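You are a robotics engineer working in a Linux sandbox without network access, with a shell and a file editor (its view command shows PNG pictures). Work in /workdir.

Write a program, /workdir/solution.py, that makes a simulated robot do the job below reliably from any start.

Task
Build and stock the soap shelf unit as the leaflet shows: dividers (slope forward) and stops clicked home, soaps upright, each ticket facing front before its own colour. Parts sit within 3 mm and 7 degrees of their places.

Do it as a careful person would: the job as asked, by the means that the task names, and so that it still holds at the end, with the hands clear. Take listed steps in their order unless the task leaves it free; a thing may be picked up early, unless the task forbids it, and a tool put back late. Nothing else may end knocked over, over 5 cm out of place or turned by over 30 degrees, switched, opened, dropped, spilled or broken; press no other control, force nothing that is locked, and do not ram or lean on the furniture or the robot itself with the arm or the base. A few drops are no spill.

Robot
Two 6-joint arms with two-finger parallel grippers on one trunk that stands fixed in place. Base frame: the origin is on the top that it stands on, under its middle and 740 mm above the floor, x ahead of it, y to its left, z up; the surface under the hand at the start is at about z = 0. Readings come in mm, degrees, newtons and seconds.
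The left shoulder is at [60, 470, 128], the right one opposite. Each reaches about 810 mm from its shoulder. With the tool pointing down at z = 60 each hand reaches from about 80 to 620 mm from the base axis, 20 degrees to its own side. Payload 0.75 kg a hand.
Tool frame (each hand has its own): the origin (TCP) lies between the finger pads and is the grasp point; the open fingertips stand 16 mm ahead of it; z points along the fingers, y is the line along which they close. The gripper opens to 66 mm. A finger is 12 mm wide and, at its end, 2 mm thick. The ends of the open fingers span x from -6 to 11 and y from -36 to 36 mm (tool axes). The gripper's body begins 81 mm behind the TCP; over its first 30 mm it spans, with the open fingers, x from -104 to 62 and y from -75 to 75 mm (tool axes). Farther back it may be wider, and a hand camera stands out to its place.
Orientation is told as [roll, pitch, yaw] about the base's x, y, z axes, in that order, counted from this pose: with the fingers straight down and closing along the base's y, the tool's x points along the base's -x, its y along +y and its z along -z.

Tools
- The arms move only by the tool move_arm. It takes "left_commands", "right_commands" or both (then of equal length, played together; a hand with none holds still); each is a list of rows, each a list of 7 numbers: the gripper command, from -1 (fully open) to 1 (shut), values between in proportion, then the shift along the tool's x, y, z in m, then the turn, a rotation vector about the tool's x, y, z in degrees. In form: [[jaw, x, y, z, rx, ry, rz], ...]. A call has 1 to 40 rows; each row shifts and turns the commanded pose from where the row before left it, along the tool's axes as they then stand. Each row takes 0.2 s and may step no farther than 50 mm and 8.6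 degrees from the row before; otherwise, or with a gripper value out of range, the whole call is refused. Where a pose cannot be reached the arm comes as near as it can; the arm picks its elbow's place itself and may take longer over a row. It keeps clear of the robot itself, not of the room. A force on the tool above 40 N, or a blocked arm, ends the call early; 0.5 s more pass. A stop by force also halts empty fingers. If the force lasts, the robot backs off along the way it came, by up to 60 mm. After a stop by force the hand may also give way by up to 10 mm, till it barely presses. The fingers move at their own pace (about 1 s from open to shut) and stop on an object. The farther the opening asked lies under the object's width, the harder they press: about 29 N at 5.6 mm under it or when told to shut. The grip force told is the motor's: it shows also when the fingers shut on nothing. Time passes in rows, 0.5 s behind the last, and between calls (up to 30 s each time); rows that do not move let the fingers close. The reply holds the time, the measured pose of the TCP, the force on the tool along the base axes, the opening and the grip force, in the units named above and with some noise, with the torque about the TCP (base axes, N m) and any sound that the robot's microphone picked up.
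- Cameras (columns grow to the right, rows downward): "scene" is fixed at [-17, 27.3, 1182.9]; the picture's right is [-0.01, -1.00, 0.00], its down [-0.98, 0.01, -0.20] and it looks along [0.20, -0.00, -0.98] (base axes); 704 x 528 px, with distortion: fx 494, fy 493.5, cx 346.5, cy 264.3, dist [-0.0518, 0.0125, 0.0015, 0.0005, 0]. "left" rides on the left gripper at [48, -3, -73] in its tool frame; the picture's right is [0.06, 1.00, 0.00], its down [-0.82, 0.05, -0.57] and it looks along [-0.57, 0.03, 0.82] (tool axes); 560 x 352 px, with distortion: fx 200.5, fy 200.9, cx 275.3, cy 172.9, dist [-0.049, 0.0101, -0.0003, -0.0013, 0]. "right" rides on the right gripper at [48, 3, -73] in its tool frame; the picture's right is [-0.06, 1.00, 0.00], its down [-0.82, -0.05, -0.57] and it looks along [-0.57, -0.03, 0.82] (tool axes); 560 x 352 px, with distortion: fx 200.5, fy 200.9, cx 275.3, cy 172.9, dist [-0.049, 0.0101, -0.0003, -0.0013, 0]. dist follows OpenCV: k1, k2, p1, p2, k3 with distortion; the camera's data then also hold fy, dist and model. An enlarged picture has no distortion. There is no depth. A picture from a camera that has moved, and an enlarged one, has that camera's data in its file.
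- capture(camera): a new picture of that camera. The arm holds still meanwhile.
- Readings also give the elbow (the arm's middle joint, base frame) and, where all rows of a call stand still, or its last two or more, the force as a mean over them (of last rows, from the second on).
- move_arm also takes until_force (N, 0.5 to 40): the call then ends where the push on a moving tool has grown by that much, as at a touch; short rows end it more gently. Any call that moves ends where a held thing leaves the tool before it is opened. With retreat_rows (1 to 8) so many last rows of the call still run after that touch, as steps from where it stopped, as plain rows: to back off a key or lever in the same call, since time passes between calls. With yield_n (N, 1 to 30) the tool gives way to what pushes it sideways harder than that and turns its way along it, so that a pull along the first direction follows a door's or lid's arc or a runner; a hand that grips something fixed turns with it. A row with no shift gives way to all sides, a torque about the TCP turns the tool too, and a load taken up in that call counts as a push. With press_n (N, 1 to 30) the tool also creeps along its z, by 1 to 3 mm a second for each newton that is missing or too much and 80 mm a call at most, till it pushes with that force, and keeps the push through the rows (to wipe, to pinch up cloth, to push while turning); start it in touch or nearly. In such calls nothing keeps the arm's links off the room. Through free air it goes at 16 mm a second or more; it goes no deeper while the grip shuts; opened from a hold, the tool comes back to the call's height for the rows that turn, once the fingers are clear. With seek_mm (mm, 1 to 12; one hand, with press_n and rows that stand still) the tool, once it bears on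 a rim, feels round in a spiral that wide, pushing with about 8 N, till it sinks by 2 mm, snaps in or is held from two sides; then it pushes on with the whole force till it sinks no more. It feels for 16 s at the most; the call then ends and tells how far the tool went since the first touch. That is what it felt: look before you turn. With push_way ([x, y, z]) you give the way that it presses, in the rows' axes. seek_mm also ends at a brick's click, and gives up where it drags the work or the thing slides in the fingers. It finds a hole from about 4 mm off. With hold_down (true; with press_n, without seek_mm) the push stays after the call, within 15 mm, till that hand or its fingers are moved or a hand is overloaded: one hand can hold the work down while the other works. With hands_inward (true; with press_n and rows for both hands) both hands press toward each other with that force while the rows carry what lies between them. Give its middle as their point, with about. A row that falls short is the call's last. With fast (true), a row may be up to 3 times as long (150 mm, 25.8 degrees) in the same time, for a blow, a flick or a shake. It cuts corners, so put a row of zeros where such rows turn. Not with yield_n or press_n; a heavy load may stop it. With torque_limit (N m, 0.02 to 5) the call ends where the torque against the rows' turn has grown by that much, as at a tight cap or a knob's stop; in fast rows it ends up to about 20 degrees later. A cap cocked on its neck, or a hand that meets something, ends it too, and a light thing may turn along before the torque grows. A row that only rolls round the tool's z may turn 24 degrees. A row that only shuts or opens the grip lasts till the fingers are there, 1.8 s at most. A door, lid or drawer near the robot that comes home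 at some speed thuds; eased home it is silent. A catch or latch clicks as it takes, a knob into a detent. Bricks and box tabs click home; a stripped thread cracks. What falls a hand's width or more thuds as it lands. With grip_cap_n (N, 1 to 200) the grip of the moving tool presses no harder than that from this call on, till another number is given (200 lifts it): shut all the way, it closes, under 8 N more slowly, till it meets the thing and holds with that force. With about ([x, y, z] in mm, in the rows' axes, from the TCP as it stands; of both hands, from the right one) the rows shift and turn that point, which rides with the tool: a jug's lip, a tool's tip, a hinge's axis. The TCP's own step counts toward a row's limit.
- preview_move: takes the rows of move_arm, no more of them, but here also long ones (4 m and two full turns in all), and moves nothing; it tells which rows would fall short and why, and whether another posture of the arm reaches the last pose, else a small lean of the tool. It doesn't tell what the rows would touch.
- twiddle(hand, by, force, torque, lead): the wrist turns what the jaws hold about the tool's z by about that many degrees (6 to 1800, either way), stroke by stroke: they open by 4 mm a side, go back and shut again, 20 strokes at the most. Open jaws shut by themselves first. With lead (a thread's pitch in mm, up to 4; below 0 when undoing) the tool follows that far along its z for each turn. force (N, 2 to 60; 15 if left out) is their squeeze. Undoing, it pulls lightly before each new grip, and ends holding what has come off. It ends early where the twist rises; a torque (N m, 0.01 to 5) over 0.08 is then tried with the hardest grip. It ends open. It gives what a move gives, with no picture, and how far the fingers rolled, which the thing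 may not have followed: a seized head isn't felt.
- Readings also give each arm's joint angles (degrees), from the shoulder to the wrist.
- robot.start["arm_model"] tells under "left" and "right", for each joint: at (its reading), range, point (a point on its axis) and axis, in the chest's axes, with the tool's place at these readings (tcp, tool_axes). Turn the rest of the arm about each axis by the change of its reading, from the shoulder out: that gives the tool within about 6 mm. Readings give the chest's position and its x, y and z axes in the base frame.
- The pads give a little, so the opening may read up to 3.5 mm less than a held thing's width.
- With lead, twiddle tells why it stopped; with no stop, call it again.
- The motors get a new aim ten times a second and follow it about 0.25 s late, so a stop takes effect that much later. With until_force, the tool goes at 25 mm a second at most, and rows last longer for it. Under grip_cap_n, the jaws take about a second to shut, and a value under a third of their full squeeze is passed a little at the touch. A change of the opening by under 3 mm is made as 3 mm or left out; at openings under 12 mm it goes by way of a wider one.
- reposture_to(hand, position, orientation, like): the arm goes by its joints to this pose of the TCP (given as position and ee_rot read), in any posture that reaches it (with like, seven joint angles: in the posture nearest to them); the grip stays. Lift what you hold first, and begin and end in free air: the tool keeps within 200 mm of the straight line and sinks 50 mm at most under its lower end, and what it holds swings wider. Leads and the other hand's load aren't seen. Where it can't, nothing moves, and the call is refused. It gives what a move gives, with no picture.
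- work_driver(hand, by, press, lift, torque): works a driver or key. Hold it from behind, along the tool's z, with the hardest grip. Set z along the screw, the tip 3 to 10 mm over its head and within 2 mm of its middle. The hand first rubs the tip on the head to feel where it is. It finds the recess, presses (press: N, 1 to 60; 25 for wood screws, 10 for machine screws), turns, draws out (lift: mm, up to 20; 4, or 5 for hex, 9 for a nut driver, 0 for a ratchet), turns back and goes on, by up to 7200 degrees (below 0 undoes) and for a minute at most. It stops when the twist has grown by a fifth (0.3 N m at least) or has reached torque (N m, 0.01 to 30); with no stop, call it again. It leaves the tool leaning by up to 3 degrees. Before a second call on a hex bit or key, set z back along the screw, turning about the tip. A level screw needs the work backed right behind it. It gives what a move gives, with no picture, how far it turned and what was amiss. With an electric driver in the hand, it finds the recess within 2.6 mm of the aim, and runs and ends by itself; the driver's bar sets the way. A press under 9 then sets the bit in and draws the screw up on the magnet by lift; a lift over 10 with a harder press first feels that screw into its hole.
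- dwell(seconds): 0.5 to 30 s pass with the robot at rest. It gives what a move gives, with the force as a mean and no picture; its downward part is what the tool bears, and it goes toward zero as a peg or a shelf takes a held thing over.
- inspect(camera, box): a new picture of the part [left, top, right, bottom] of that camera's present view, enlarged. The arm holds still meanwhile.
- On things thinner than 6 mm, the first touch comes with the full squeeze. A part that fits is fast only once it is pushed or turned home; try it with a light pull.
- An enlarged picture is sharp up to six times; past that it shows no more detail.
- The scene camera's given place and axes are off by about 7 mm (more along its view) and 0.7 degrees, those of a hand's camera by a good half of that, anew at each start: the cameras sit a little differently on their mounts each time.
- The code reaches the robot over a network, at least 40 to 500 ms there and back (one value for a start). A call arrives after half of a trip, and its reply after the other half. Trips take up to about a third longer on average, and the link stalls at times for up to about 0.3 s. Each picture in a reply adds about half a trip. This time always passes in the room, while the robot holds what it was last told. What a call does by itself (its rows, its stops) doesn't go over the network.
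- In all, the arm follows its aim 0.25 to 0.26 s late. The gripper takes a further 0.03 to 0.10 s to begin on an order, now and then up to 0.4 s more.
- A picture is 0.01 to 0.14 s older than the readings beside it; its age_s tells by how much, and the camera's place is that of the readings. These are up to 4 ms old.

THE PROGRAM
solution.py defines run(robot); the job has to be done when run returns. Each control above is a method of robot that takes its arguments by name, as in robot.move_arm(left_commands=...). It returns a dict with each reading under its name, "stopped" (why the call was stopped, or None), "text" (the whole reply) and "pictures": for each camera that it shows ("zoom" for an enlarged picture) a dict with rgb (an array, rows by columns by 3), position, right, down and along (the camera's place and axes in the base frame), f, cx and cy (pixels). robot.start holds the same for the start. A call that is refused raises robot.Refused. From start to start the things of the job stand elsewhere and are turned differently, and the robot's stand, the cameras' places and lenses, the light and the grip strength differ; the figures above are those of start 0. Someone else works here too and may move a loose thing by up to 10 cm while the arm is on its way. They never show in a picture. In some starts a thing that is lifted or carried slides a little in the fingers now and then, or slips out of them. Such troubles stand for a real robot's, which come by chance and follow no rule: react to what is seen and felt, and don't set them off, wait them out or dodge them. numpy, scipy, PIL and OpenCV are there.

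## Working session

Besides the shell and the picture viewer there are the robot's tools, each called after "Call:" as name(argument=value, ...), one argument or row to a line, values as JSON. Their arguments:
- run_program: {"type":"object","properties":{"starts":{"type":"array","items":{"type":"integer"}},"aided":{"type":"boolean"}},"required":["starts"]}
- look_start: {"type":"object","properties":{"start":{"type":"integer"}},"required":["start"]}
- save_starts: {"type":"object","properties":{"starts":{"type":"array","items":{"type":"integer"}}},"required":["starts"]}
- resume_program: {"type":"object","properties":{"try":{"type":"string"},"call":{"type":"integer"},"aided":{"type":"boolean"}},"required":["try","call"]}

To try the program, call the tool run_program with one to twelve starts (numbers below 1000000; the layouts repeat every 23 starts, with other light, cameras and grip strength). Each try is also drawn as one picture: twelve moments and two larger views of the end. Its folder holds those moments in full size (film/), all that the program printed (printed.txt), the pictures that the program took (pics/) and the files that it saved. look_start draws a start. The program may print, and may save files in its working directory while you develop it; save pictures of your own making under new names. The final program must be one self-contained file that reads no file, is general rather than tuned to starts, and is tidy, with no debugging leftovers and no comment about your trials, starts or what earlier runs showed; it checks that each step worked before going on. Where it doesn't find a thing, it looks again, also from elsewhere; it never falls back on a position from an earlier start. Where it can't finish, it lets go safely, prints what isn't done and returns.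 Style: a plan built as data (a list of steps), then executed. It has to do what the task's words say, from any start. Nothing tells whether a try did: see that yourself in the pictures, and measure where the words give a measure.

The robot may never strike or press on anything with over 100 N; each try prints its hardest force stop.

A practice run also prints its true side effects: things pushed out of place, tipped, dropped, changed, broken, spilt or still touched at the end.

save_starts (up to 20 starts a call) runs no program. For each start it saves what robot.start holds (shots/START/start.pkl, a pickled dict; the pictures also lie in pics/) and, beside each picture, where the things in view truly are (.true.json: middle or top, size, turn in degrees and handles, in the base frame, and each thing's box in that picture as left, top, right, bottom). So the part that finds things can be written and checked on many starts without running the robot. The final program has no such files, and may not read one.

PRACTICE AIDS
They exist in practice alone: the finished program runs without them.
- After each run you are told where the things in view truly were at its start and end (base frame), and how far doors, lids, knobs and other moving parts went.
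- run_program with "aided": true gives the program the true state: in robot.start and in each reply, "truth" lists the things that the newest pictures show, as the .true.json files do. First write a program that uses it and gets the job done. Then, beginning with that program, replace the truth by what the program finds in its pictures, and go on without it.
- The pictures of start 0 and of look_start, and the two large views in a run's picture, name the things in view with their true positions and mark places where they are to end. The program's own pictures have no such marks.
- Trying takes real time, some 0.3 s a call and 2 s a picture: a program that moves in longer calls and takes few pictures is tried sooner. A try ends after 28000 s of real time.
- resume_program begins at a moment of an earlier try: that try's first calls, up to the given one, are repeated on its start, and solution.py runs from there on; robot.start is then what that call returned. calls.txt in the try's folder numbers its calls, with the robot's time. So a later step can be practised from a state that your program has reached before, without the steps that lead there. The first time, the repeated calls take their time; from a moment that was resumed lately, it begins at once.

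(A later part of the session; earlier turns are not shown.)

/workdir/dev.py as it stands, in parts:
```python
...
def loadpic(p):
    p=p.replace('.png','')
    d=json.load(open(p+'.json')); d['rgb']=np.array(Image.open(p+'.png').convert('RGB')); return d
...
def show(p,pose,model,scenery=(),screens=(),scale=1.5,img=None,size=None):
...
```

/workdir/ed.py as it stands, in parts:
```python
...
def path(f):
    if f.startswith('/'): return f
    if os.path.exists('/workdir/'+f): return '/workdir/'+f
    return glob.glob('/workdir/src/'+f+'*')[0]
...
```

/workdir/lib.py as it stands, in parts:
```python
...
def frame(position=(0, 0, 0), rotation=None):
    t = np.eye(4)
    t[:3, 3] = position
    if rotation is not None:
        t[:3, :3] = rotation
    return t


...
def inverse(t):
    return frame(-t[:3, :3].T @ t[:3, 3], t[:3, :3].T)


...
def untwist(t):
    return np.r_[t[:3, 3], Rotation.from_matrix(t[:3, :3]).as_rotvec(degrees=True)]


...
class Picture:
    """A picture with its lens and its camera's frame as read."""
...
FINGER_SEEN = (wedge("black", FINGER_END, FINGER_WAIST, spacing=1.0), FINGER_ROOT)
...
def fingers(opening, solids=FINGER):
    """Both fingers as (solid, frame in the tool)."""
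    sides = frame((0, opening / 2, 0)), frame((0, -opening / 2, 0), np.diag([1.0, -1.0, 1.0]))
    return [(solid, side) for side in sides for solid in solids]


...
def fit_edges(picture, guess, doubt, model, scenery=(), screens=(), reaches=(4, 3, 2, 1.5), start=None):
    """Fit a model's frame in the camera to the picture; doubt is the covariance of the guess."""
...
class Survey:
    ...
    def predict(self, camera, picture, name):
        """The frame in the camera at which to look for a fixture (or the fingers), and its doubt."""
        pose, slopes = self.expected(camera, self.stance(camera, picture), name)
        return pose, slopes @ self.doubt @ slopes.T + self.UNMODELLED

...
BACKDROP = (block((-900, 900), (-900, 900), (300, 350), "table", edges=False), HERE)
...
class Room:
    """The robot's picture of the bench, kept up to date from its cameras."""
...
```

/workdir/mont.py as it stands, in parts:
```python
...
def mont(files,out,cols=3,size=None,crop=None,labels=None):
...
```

View /tmp/v.png

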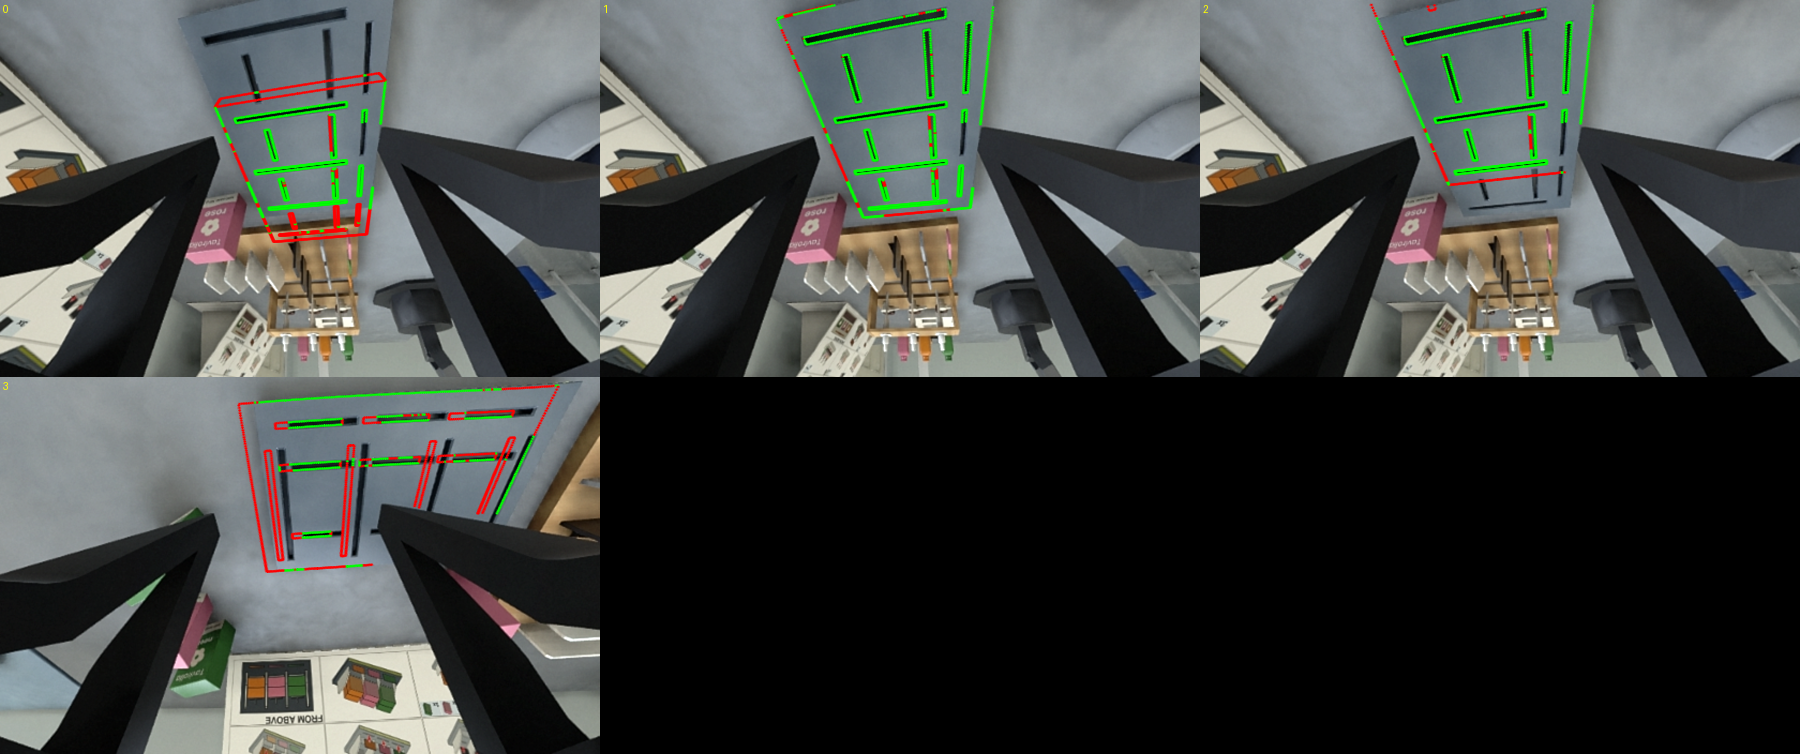

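```bash
cd /workdir; cat > /tmp/fing.py <<'E'
import sys,glob,pickle
sys.path.insert(0,'/workdir')
import numpy as np, lib
from lib import *
from dev import *
ims=[]
for s in sys.argv[1:]:
  d='runs/041_start%s/pics/'%s
  st=pickle.load(open('shots/%s/start.pkl'%s,'rb'))
  fs=sorted((f for f in glob.glob(d+'*.png') if '/000_' not in f),key=lambda f:int(f.split('/')[-1].split('_')[0]))
  for side in ('right','left'):
    k=next((i for i,f in enumerate(fs) if side in f),None)
    if k is None: continue
    R=Room(type('F',(),dict(start=st)))
    p=Picture(loadpic(fs[k+1]));model=fingers(R.arms[side].width,FINGER_SEEN)
    guess,doubt=R.survey.predict(side,p,'fingers')
    fits=[fit_edges(p,guess,doubt,model,[BACKDROP],[],(24,16,10,6,4,3,2,2),guess@frame((x,y,0))) for x,y in ((0,0),(4,0),(-4,0),(0,4),(0,-4))]
    for f in fits: print(s,side,untwist(inverse(guess)@f.pose),f.seen,round(f.share,2))
    f=max(fits,key=lambda f:f.seen)
    ims.append(show(p,f.pose,model,[BACKDROP],size=700))
mont(ims,'/tmp/v.png',2)
E
python3 /tmp/fing.py 130 128; sed -n '/^FINGER/,/^def arm_b/p' src/c_models.py | head -60
```

```text
130 right [ 3.58 -2.28  2.23  0.84 -0.   -0.92] 89 0.61
130 right [ 3.58 -2.28  2.24  0.84 -0.   -0.92] 89 0.61
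130 right [-5.52 -2.23  0.87  0.15 -0.09 -0.05] 21 0.16
130 right [ 5.32  2.95 -4.6  -0.54  0.35 -0.08] 69 0.5
130 right [ 3.01 -2.63  2.07  0.25  0.03 -0.16] 45 0.31
128 right [-1.06 -4.83 -2.53  0.12  0.32 -0.22] 129 0.99
128 right [ 4.88 -2.19  5.54  0.27  0.24 -0.15] 52 0.33
128 right [-1.06 -4.83 -2.53  0.12  0.32 -0.22] 129 0.99
128 right [-7.46  4.12  7.68 -0.23  0.1  -0.03] 76 0.5
128 right [-1.06 -4.83 -2.53  0.12  0.32 -0.22] 129 0.99
128 left [ 1.15 -0.73 -1.82 -0.13  0.42  0.32] 134 1.0
128 left [ 1.15 -0.73 -1.82 -0.13  0.42  0.32] 134 1.0
128 left [ 1.15 -0.73 -1.82 -0.13  0.42  0.32] 134 1.0
128 left [-1.    1.43  4.62 -0.78 -0.01  0.93] 99 0.67
128 left [ 1.15 -0.73 -1.82 -0.13  0.42  0.32] 134 1.0
FINGER_END, FINGER_WAIST = (TIP, (-1.1, 9.1), (0, 1.4)), (-24, (-14.8, 17.2), (3.9, 19.5))
FINGER_ROOT = wedge("unsure", (-22, (-15, 18), (3.7, 20)), (-50, (-27, 28), (6.5, 37)), (-81, (-27, 28), (9, 42)),
                    spacing=4)
FINGER_SEEN = (wedge("black", FINGER_END, FINGER_WAIST, spacing=1.0), FINGER_ROOT)
FINGER = (wedge("unsure", (TIP, (-6, 10), (-0.4, 2.2)), (-24, (-16, 18), (3.3, 20.3)), spacing=3), FINGER_ROOT)
HAND_BODY = (block((-45, 62), (-75, 75), (-220, -81), "unsure", spacing=50),
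             block((-104, -45), (-30, 30), (-150, -81), "unsure", spacing=50),
             block((34, 62), (-16, 16), (-81, -66), "unsure", spacing=50))
FOREARM_BODY = block((-40, 40), (-40, 40), (0, FOREARM), "unsure", spacing=300)
PINCH = np.array([3.0, 0.0, 12.0])


def fingers(opening, solids=FINGER):
    """Both fingers as (solid, frame in the tool)."""
    sides = frame((0, opening / 2, 0)), frame((0, -opening / 2, 0), np.diag([1.0, -1.0, 1.0]))
    return [(solid, side) for side in sides for solid in solids]


def hand(opening):
    return fingers(opening) + [(solid, np.eye(4)) for solid in HAND_BODY]


def swivelled(held, angle):
    """The frame, in the tool, of a part that has turned between the pads."""
    return frame(PINCH, turn(1, angle)) @ frame(-PINCH) @ held


def placed(shape, pose):
    return [(solid, pose) for solid in shape.solids]


def moved(t, bodies):
    return [(solid, t @ pose) for solid, pose in bodies]


def gap(body, other):
    """The widest gap between two convex bodies along any axis that could part them."""
    (a, b), t = (body[0], other[0]), inverse(other[1]) @ body[1]
    crossed = np.cross((a.directions @ t[:3, :3].T)[:, None], b.directions).reshape(-1, 3)
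    axes = np.vstack([a.planes[:, :3] @ t[:3, :3].T, b.planes[:, :3], unit(crossed[np.abs(crossed).max(1) > 0.05])])
    first, second = apply(t, a.corners) @ axes.T, b.corners @ axes.T
    return np.maximum(first.min(0) - second.max(0), second.min(0) - first.max(0)).max()


class Obstacles:
    """Bodies to keep clear of."""

    def __init__(self, bodies):
        self.bodies = bodies
        corners = [apply(pose, solid.corners) for solid, pose in bodies]
        self.low, self.high = np.array([c.min(0) for c in corners]), np.array([c.max(0) for c in corners])

    def clearance(self, bodies, enough):
        """The least gap to some moving bodies, or `enough` where it is wider."""
        for solid, pose in bodies:
            corners = apply(pose, solid.corners)
            apart = np.maximum(self.low - corners.max(0), corners.min(0) - self.high).max(1)
            for index in np.flatnonzero(apart < enough):
                enough = min(enough, gap((solid, pose), self.bodies[index]))
        return enough
```

View /tmp/v.png

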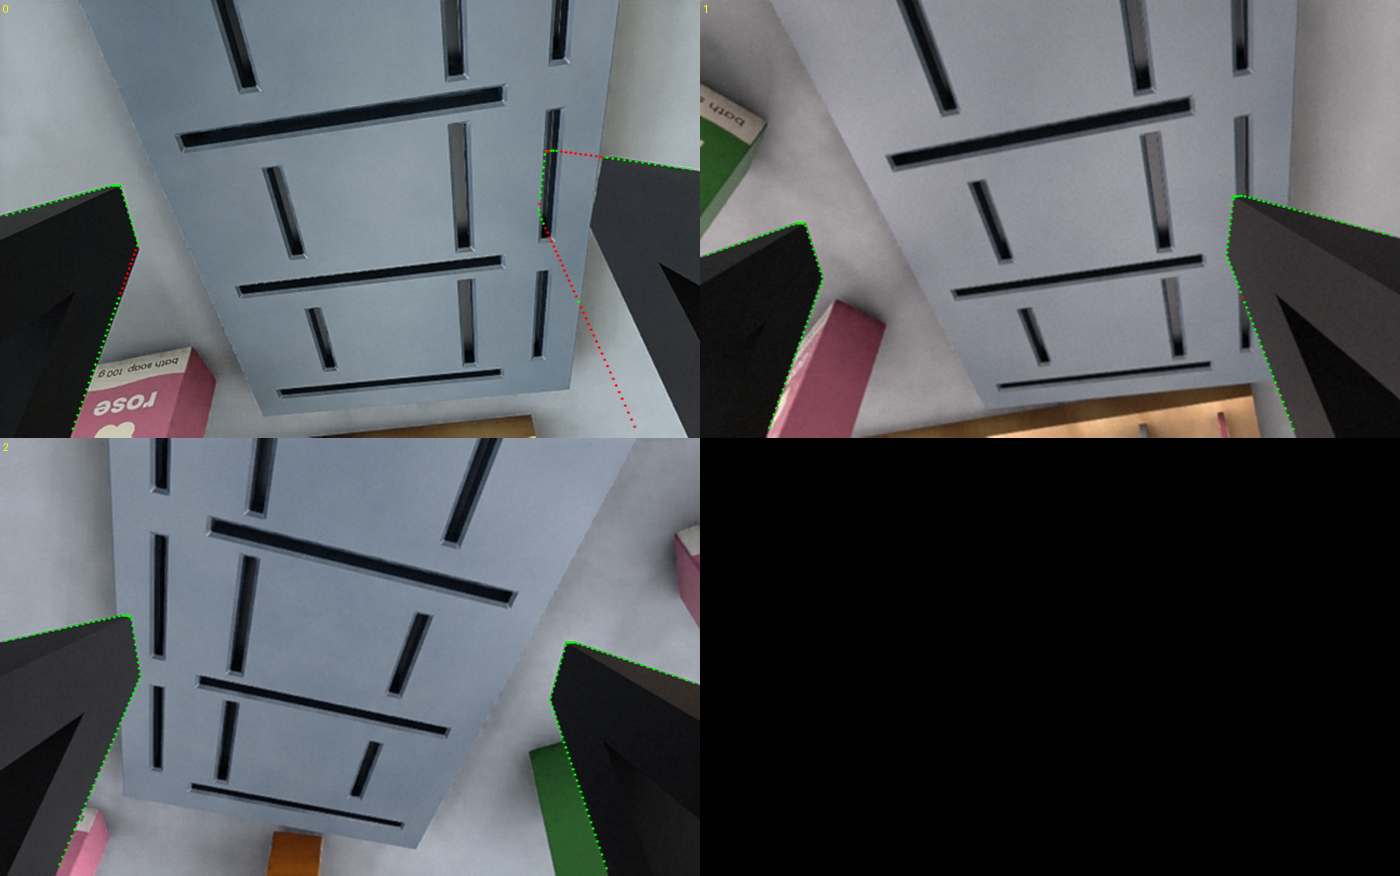

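```bash
cd /workdir; python3 /tmp/cal.py 128; head -150 runs/041_start128/calls.txt | awk '{printf "%s:%s:%s ", $1,$2,substr($4,1,4)} END{print ""}'; ls runs/041_start128/pics/*.png | sed 's/.*\///' | sort -n | head -90 | tr '\n' ' '; awk '{print $4}' runs/041_start128/calls.txt | sort | uniq -c
```

```text
   pic cs/006_scene.png
fit scene base [  5.15  -1.48 -15.93   0.38   0.2   -0.56] 1424 0.75 sd [27.83 28.    9.47  0.61  0.61  4.17]
   pic cs/008_scene.png
fit scene rack [ 0.62  1.83  3.09  0.24 -0.09 -0.62] 2024 0.84 sd [25.97 26.14  1.27  0.24  0.21  4.17]
[ 279.62 -106.42   -0.39  228.07  121.34    5.46]
   pic cs/012_right.png
fit right base [-5.16 62.26 -1.32 -0.19  3.93  0.32] 857 0.53 sd [23.82 23.29 16.7   3.74  3.86  3.61]
fit right base [-4.82 -1.79 -1.05 -0.25  3.84  0.33] 1370 0.89 sd [23.82 23.29 16.7   3.74  3.86  3.61]
fit right base [ -4.45 -65.98  -0.48  -0.27   4.02   0.42] 904 0.84 sd [23.82 23.29 16.7   3.74  3.86  3.61]
[ 1.37 -0.62  0.72 -3.12 -2.69  2.11  0.   -0.01  0.03  0.   -0.    0.    4.8  -2.66  1.3  -0.09 -0.03  0.17]
   pic cs/016_right.png
fit right base [-1.09  0.56  0.19 -0.07  0.61  0.15] 1262 0.83 sd [1.39 1.13 0.92 0.47 0.59 0.19]
[ 1.82 -0.61  0.79 -3.56 -2.82  2.94  0.   -0.    0.01 -0.   -0.03  0.    4.47 -2.87  1.31 -0.24  0.13  0.22]
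   pic cs/018_right.png
fit right base [ 0.84 -0.44 -0.86 -0.16  0.12 -0.15] 1216 0.75 sd [0.73 0.66 0.85 0.23 0.22 0.15]
[ 2.28 -0.56  0.56 -3.78 -2.99  3.5   0.    0.03 -0.   -0.   -0.04 -0.    4.42 -2.68  1.27 -0.13  0.16  0.23]
   pic ics/023_left.png
fit left base [-0.07 64.11 -2.16  0.42 -1.72 -0.02] 998 0.92 sd [27.54 22.06 22.42  3.86  4.01  3.36]
fit left base [-0.14  0.01 -2.82  0.5  -1.63 -0.06] 1523 0.95 sd [27.54 22.06 22.42  3.86  4.01  3.36]
fit left base [ -0.18 -64.14  -3.47   0.43  -1.69  -0.01] 980 0.61 sd [27.54 22.06 22.42  3.86  4.01  3.36]
[ 0.95 -0.03 -0.26 -1.76  0.61  0.74  0.   -0.   -0.01 -0.    0.   -0.    0.67 -0.23  2.15 -0.13  0.01 -0.27]
   pic ics/027_left.png
fit left base [-0.41 -0.71 -0.32  0.09 -0.23  0.02] 1288 0.9 sd [1.22 1.07 0.85 0.43 0.52 0.17]
[ 0.94  0.04 -0.1  -1.86  0.6   0.6   0.   -0.02 -0.01 -0.03 -0.06 -0.    0.74 -0.24  2.25 -0.16 -0.02 -0.27]
   pic ics/029_left.png
fit left base [ 0.02  0.13 -0.53  0.23 -0.03  0.13] 1253 0.78 sd [0.71 0.92 0.98 0.21 0.2  0.17]
[ 0.86 -0.44  0.02 -1.82  0.51  0.45  0.    0.02 -0.01 -0.06 -0.12 -0.    0.83 -0.23  2.25 -0.14 -0.06 -0.28]
1:4.1:move 2:5.1:repo 3:8.7:move 4:9.7:repo 5:10.0:capt 6:10.6:insp 7:11.3:capt 8:11.8:insp 9:17.2:move 10:17.4:capt 11:17.8:insp 12:23.0:move 13:23.2:capt 14:27.0:move 15:27.3:capt 16:32.0:move 17:38.5:move 18:38.7:capt 19:39.2:insp 20:44.3:move 21:44.5:capt 22:48.5:move 23:48.8:capt 24:54.5:move 25:54.9:capt 26:55.8:insp 27:56.5:insp 28:57.8:insp 29:58.6:insp 30:59.9:insp 31:60.7:insp 32:61.4:capt 33:68.8:move 34:69.1:capt 35:70.9:move 36:71.2:capt 37:73.5:move 38:73.8:capt 39:75.3:move 40:76.8:move 41:77.9:move 42:79.7:move 43:86.0:move 44:86.2:capt 45:88.3:move 46:88.6:capt 47:90.6:move 48:91.8:move 49:92.1:capt 50:93.3:move 51:94.9:move 52:97.1:move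 53:97.4:capt 54:105.0:move 55:111.2:move 56:111.7:capt 57:113.5:move 58:113.8:capt 59:115.1:move 60:117.1:move 61:117.4:capt 62:118.8:move 63:119.9:move 64:121.2:move 65:122.4:move 66:124.2:move 67:129.4:move 68:129.7:capt 69:131.7:move 70:132.0:capt 71:134.1:move 72:135.3:move 73:135.5:capt 74:137.0:move 75:138.2:move 76:139.4:move 77:140.4:move 78:141.8:move 79:143.9:move 80:144.2:capt 81:150.6:move 82:155.9:move 83:156.1:capt 84:157.9:move 85:158.3:capt 86:160.5:move 87:160.8:capt 88:162.1:move 89:163.6:move 90:164.8:move 91:166.6:move 92:172.8:move 93:173.1:capt 94:175.1:move 95:175.4:capt 96:176.7:move 97:178.5:move 98:178.8:capt 99:180.1:move 100:181.5:move 101:183.7:move 102:183.9:capt 103:191.3:move 104:197.5:move 105:197.8:capt 106:199.6:move 107:199.9:capt 108:202.2:move 109:202.5:capt 110:203.7:move 111:204.7:move 112:205.7:move 113:207.1:move 114:208.3:move 115:210.1:move 116:214.7:move 117:215.0:capt 118:217.0:move 119:217.3:capt 120:219.3:move 121:220.7:move 122:220.9:capt 123:222.4:move 124:223.6:move 125:224.8:move 126:226.0:move 127:227.1:move 128:228.1:move 129:229.9:move 130:231.8:move 131:232.8:move 132:237.5:move 133:237.8:capt 134:239.3:move 135:245.9:move 136:247.8:move 137:249.0:move 138:251.0:move 139:252.2:move 140:254.3:move 141:255.6:move 142:259.8:move 143:260.8:repo 144:261.1:capt 145:261.5:insp 146:262.6:insp 147:263.5:insp 148:269.9:move 149:270.2:capt 150:270.7:insp 
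000_left.png 000_right.png 000_scene.png 006_scene.png 007_zoom.png 008_scene.png 009_zoom.png 012_right.png 013_zoom.png 016_right.png 018_right.png 023_left.png 024_zoom.png 027_left.png 029_left.png 032_scene.png 033_zoom.png 034_zoom.png 035_zoom.png 036_zoom.png 037_zoom.png 039_zoom.png 040_scene.png 043_left.png 045_left.png 047_left.png 056_left.png 058_left.png 062_left.png 067_scene.png 072_right.png 074_right.png 078_right.png 086_right.png 089_right.png 092_right.png 100_scene.png 104_left.png 106_left.png 108_left.png 115_left.png 118_left.png 121_left.png 125_scene.png 129_right.png 131_right.png 133_right.png 142_right.png 144_right.png 148_right.png 160_right.png 173_scene.png 174_zoom.png 175_zoom.png 176_zoom.png 178_right.png 179_zoom.png 180_zoom.png 181_zoom.png 182_scene.png 183_zoom.png 184_zoom.png 185_zoom.png 187_right.png 188_zoom.png 189_zoom.png 190_zoom.png 191_scene.png 192_zoom.png 193_zoom.png 194_zoom.png 196_right.png 197_zoom.png 198_zoom.png 199_zoom.png 200_scene.png 201_zoom.png 202_zoom.png 203_zoom.png 205_right.png 206_zoom.png 207_zoom.png 208_zoom.png 209_scene.png 210_zoom.png 211_zoom.png 212_zoom.png 215_left.png 216_zoom.png 217_zoom.png     483 capture
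   1345 inspect
    389 move_arm
      4 reposture_to
```

View /tmp/v.png

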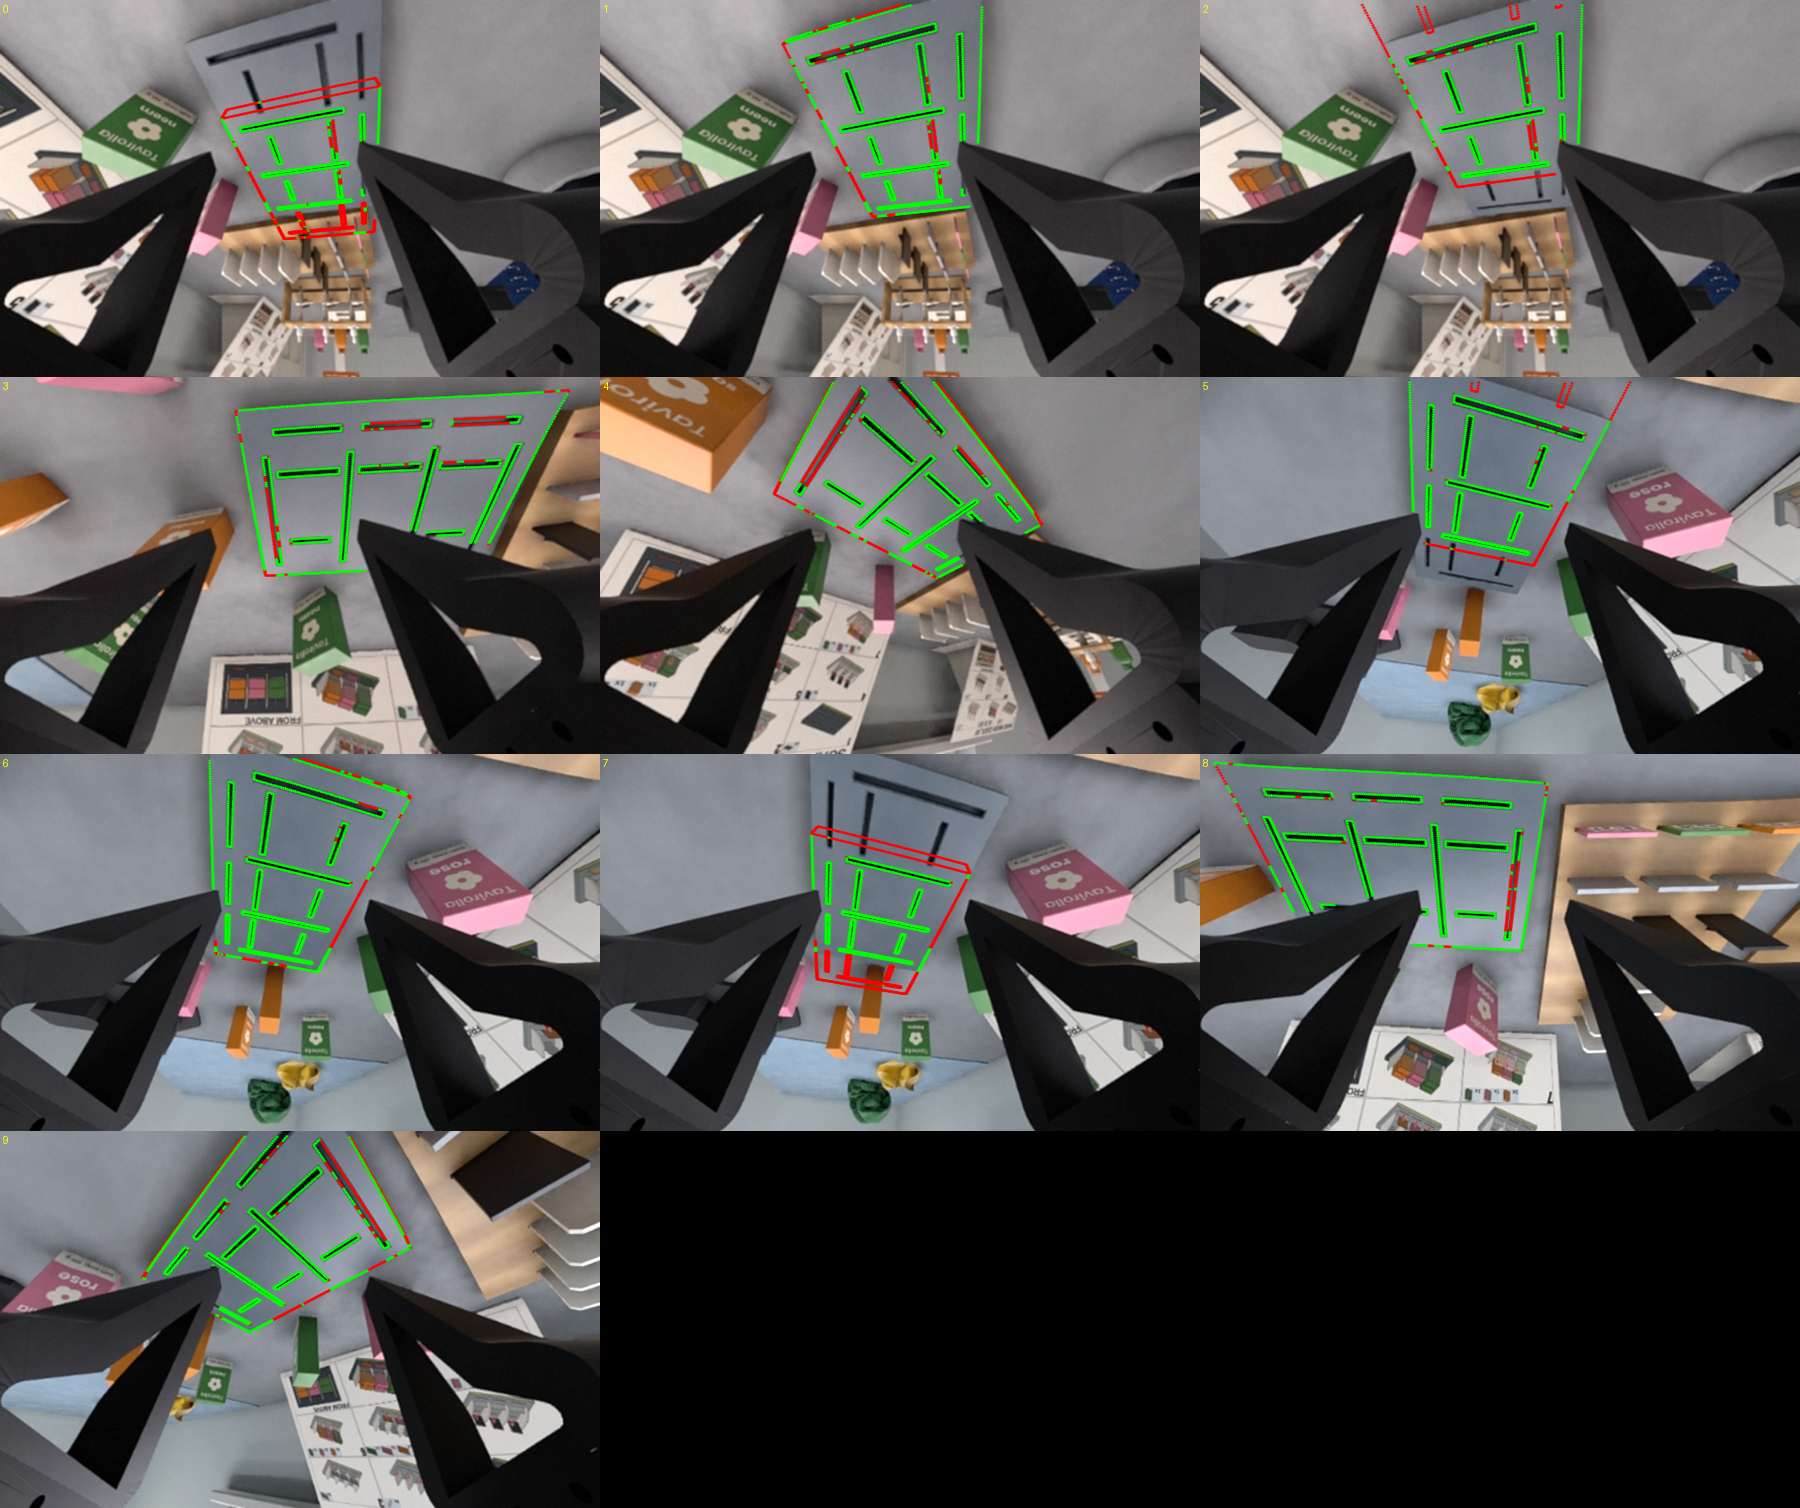

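```bash
cd /workdir; d=runs/041_start128/pics; python3 - <<'E'
from mont import mont
d='runs/041_start128/pics/'
mont([d+f+'.png' for f in ['125_scene','133_right','142_right','144_right','148_right','160_right','173_scene','174_zoom','178_right']],'/tmp/v.png',3,size=(600,400))
E
cat src/g_arm.py
```

```text
# ---------------------------------------------------------------- moving one arm

WIDEST = 66.0
UP = np.array([0.0, 0.0, 1.0])


class Trouble(Exception):
    """Something did not come out as planned."""


def tool_at(position, yaw=0.0, tilt=0.0):
    """A tool frame pointing down; a tilt leans the wrist toward the hand camera's side."""
    return frame(position, turn(2, yaw) @ turn(1, -tilt) @ DOWN)


def raised(t, height):
    return shifted(t, height * UP)


class Arm:
    """One arm, led ahead of its wanted joint angles by as much as friction holds each joint back."""

    # Each joint's lead in degrees: for its way, for its way times its load, for its load, and a constant.
    LEADS = np.array([[0.14, 0, 0, 0], [0.6, 0.05, -0.15, -0.25], [0.42, 0, -0.08, 0],
                      [0.15, 0, -0.55, 0], [0.2, 0.05, -0.5, 0], [0.23, 0, 0, 0]])
    LEAD_SPREAD = np.array([[0.03, 0, 0, 0.03], [0.12, 0.02, 0.03, 0.15], [0.07, 0.01, 0.03, 0.15],
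                            [0.03, 0.05, 0.15, 0.04], [0.04, 0.08, 0.15, 0.05], [0.04, 0, 0, 0.04]])
    LEAD_DRIFT = np.array([0.02, 0.06, 0.06, 0.02, 0.04, 0.02])
    SCATTER = np.array([0.1, 0.17, 0.17, 0.12, 0.15, 0.15])
    STIFFNESS = np.array([0.75, 4.2, 5.8, 1.3, 1.3, 0.18])
    CHOICES = [np.flatnonzero([number >> joint & 1 for joint in range(6)]) for number in range(1, 64)]
    LONGEST = 598.0

    def __init__(self, robot, survey, side):
        self.robot, self.survey, self.side = robot, survey, side
        self.shoulder = survey.shoulders[side]
        self.outward = 1 if side == "left" else -1
        self.parking = joints_for(self.shoulder, tool_at((300, 520 * self.outward, 260), 10 * self.outward))
        self.read(robot.start)
        self.aim, self.opening = self.q.copy(), WIDEST
        self.leads, self.lead_doubt = self.LEADS.copy(), np.array([np.diag(row ** 2) for row in self.LEAD_SPREAD])
        self.load = self.grip = None
        self.parked = self.aim_known = self.clicked = False

    def read(self, reply):
        self.reply = reply
        self.width = reply[self.side + "_gripper_width"]
        self.q = joints_for(self.shoulder, tool_reading(reply, self.side))

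    @property
    def tool(self):
        return self.survey.tool(self.side, self.q)

    @property
    def point(self):
        """The point of the tool that matters: the foot of what it holds, or else the pads."""
        return PINCH if self.load is None else self.load.pose[:3, 3]

    def bodies(self, q):
        """The hand and the forearm, in the room, when the joints read q."""
        q = self.survey.true_joints(self.side, q)
        tool, points, _ = chain(self.shoulder, q)
        return moved(tool, hand(self.width)) + [(FOREARM_BODY, frame(points[2], turn(2, q[0]) @ turn(1, q[1] + q[2])))]

    def span(self, tool):
        return np.linalg.norm(tool[:3, 3] - HAND * tool[:3, 2] - self.shoulder)

    def joints(self, tool):
        """Joint readings for a tool frame, leaned as far as the arm's length and the joints' ends ask."""
        pivot = frame(apply(tool, self.point))
        axis = unit(np.cross(pivot[:3, 3] - self.shoulder, UP))
        low, high, leaned = 0.0, 70.0, tool
        for _ in range(12 if self.span(tool) > self.LONGEST else 0):
            lean = (low + high) / 2
            leaned = pivot @ twist(np.r_[0, 0, 0, lean * axis]) @ inverse(pivot) @ tool
            low, high = (lean, high) if self.span(leaned) > self.LONGEST else (low, lean)
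        return np.clip(self.survey.joints(self.side, leaned), JOINT_LOW + 3, JOINT_HIGH - 3)

    def lead_terms(self, q, way):
        load, way = gravity_torques(self.shoulder, q), np.broadcast_to(way, 6)
        return np.stack([way, way * np.abs(load), load, np.ones(6)], 1)

    def led(self, q, way):
        """The command under which the joints arrive at q, each moving its way (-1 to 1)."""
        return q + np.sum(self.leads * self.lead_terms(q, way), 1)

    def learn_leads(self, q, way):
        """Improve the leads from how far the joints came to rest off q."""
        self.lead_doubt[:, 3, 3] += self.LEAD_DRIFT ** 2
        for joint, terms in enumerate(self.lead_terms(q, way)):
            if way[joint]:
                doubt = self.lead_doubt[joint]
                gain = doubt @ terms / (terms @ doubt @ terms + 0.2 ** 2)
                self.leads[joint] += gain * np.clip(q[joint] - self.q[joint], -0.7, 0.7)
                doubt -= np.outer(gain, terms @ doubt)

    def line(self, tools, step, start=None):
        """Joint angles along the straight ways through some tool frames."""
        path, start = [], self.tool if start is None else start
        for tool in tools:
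            count = int(np.linalg.norm(tool[:3, 3] - start[:3, 3]) / step) + 1
            path += [self.joints(between(start, tool, (i + 1) / count)) for i in range(count)]
            start = tool
        return path

    def rows(self, aims):
        """The rows that take the command through these joint angles."""
        rows, last = [], self.aim
        for aim in aims:
            for count in itertools.count(1):
                tools = [chain(self.shoulder, last + (aim - last) * i / count)[0] for i in range(count + 1)]
                steps = np.array([untwist(inverse(a) @ b) for a, b in zip(tools, tools[1:])])
                if np.linalg.norm(steps[:, :3], axis=1).max() < 40 and np.linalg.norm(steps[:, 3:], axis=1).max() < 8.4:
                    break
            jaw = 1 - 2 * self.opening / WIDEST
            rows += [[jaw, *(step[:3] / 1000).tolist(), *step[3:].tolist()] for step in steps]
            last = aim
        return rows

    def command(self, aims, **options):
        """Send the command through these joint angles; False if the robot cut the move short."""
        rows, self.parked = self.rows(aims), False
        for first in range(0, len(rows), 40):
            try:
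                self.read(self.robot.move_arm(**{self.side + "_commands": rows[first:first + 40]}, **options))
            except self.robot.Refused as refusal:
                self.aim, self.aim_known = self.q.copy(), False
                raise Trouble(f"a move was refused: {refusal}") from refusal
            heard = str(self.reply.get("heard", ""))
            self.clicked = "snap" in heard or (self.clicked and "pop" not in heard)
            if self.reply["stopped"] or "out of reach" in self.reply["text"]:
                self.aim, self.aim_known = self.q.copy(), False
                self.lead_doubt[:, 3, 3] += (5 * self.LEAD_DRIFT) ** 2
                return False
        self.aim = aims[-1]
        return True

    def follow(self, path, free=True):
        """Move through joint angles. In free air, learn the leads from where the joints come to rest."""
        aims, last, way = [], self.q, np.zeros(6)
        for q in path:
            moving = np.abs(q - last) > 0.02
            turned = np.where(moving, np.sign(q - last), way)
            if np.any((turned != way)[1:3]):
                aims.append(self.led(last, 0.8 * turned + 0.2 * way))
            last, way = q, turned
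            aims.append(self.led(q, way))
        if not self.command(aims + aims[-1:] * (2 if np.abs(last - self.q).max() > 12 else 0)):
            raise Trouble(f"the {self.side} arm was stopped: {self.reply['stopped'] or 'out of reach'}")
        if free:
            self.learn_leads(last, way)

    def go(self, *tools, step=10.0, free=True):
        self.follow(self.line(tools, step), free)

    def miss(self, tool):
        """Shift of the point and turn, in the robot's axes, still wanting to a tool frame."""
        now = self.tool
        turned = Rotation.from_matrix(tool[:3, :3] @ now[:3, :3].T).as_rotvec(degrees=True)
        return np.r_[apply(tool, self.point) - apply(now, self.point), turned]

    def slopes(self):
        """Shift of the point and turn of the tool for a degree of each joint."""
        tool, points, axes = chain(self.shoulder, self.survey.true_joints(self.side, self.q))
        return np.vstack([np.radians(np.cross(axes, apply(tool, self.point) - points)).T, axes.T])

    def correction(self, tool, slack):
        """The small move of as few joints as pays, toward a tool frame."""
        slopes, miss, best = self.slopes() / slack[:, None], self.miss(tool) / slack, (np.inf, None)
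        for joints in self.CHOICES:
            step = np.zeros(6)
            step[joints] = np.linalg.lstsq(slopes[:, joints], miss, rcond=None)[0]
            cost = np.sum((slopes @ step - miss) ** 2) + np.sum((slopes[:, joints] * self.SCATTER[joints]) ** 2)
            if cost < best[0]:
                best = (cost, step)
        return self.q + best[1]

    def settle(self, tool, slack, free=True):
        """Correct until the tool is at a frame, within a slack for each shift and turn that grows with each try."""
        slack = np.array(slack, float)
        for attempt in range(10):
            if np.all(np.abs(self.miss(tool)) < slack * (1 + 0.15 * attempt)):
                break
            self.follow([self.correction(tool, slack)], free)

    def push(self, newtons):
        """Bear straight down on what the point rests on."""
        torques = -newtons * np.degrees(self.slopes()[2]) / 1000
        self.command([self.led(self.q, np.clip(torques, -1, 1)) + torques / self.STIFFNESS] * 2)

    def rest(self):
        """Take the lead out of the command, so that the arm stays where it is without pressing."""
        self.command([self.led(self.q, 0)])

    def halt_at(self, tool, slack, free=True):
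        """Settle at a tool frame and rest there; anew if the joints creep as they come to rest."""
        for _ in range(3):
            self.settle(tool, slack, free)
            settled = self.tool
            self.rest()
            if distance(settled, self.tool) < 2.5:
                break

    def set_jaw(self, opening, **options):
        """Work the fingers until they stand still."""
        self.opening = float(np.clip(opening, 0, WIDEST))
        for _ in range(4):
            width = self.width
            self.command([self.aim] * 2, **options)
            if abs(self.width - width) < 0.4 or abs(self.width - opening) < 0.6:
                break

    def pin_aim(self):
        """Rows are steps from a command that is not told, so give the command once outright."""
        tool = chain(self.shoulder, self.aim)[0]
        angles = Rotation.from_matrix(tool[:3, :3] @ DOWN).as_euler("xyz", degrees=True).tolist()
        with contextlib.suppress(self.robot.Refused):
            self.read(self.robot.reposture_to(hand=self.side, position=tool[:3, 3].tolist(), orientation=angles))
            self.leads[:, 3] = self.LEADS[:, 3]
        self.aim_known = True

    def park(self):
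        """Draw the hand up and in, then swing it out to its own side."""
        if not self.parked:
            lift = self.line([raised(self.tool, max(0.0, 150 - apply(self.tool, self.point)[2]))], 25)
            self.follow(lift + [np.r_[lift[-1][0], self.parking[1:5], lift[-1][5]], self.parking], self.aim_known)
            self.parked = True
        if not self.aim_known:
            self.pin_aim()

    @contextlib.contextmanager
    def visit(self, q):
        """Leave the parking place for a moment, and go back the same way."""
        self.follow([q])
        yield
        self.follow([self.parking])
        self.parked = True
```

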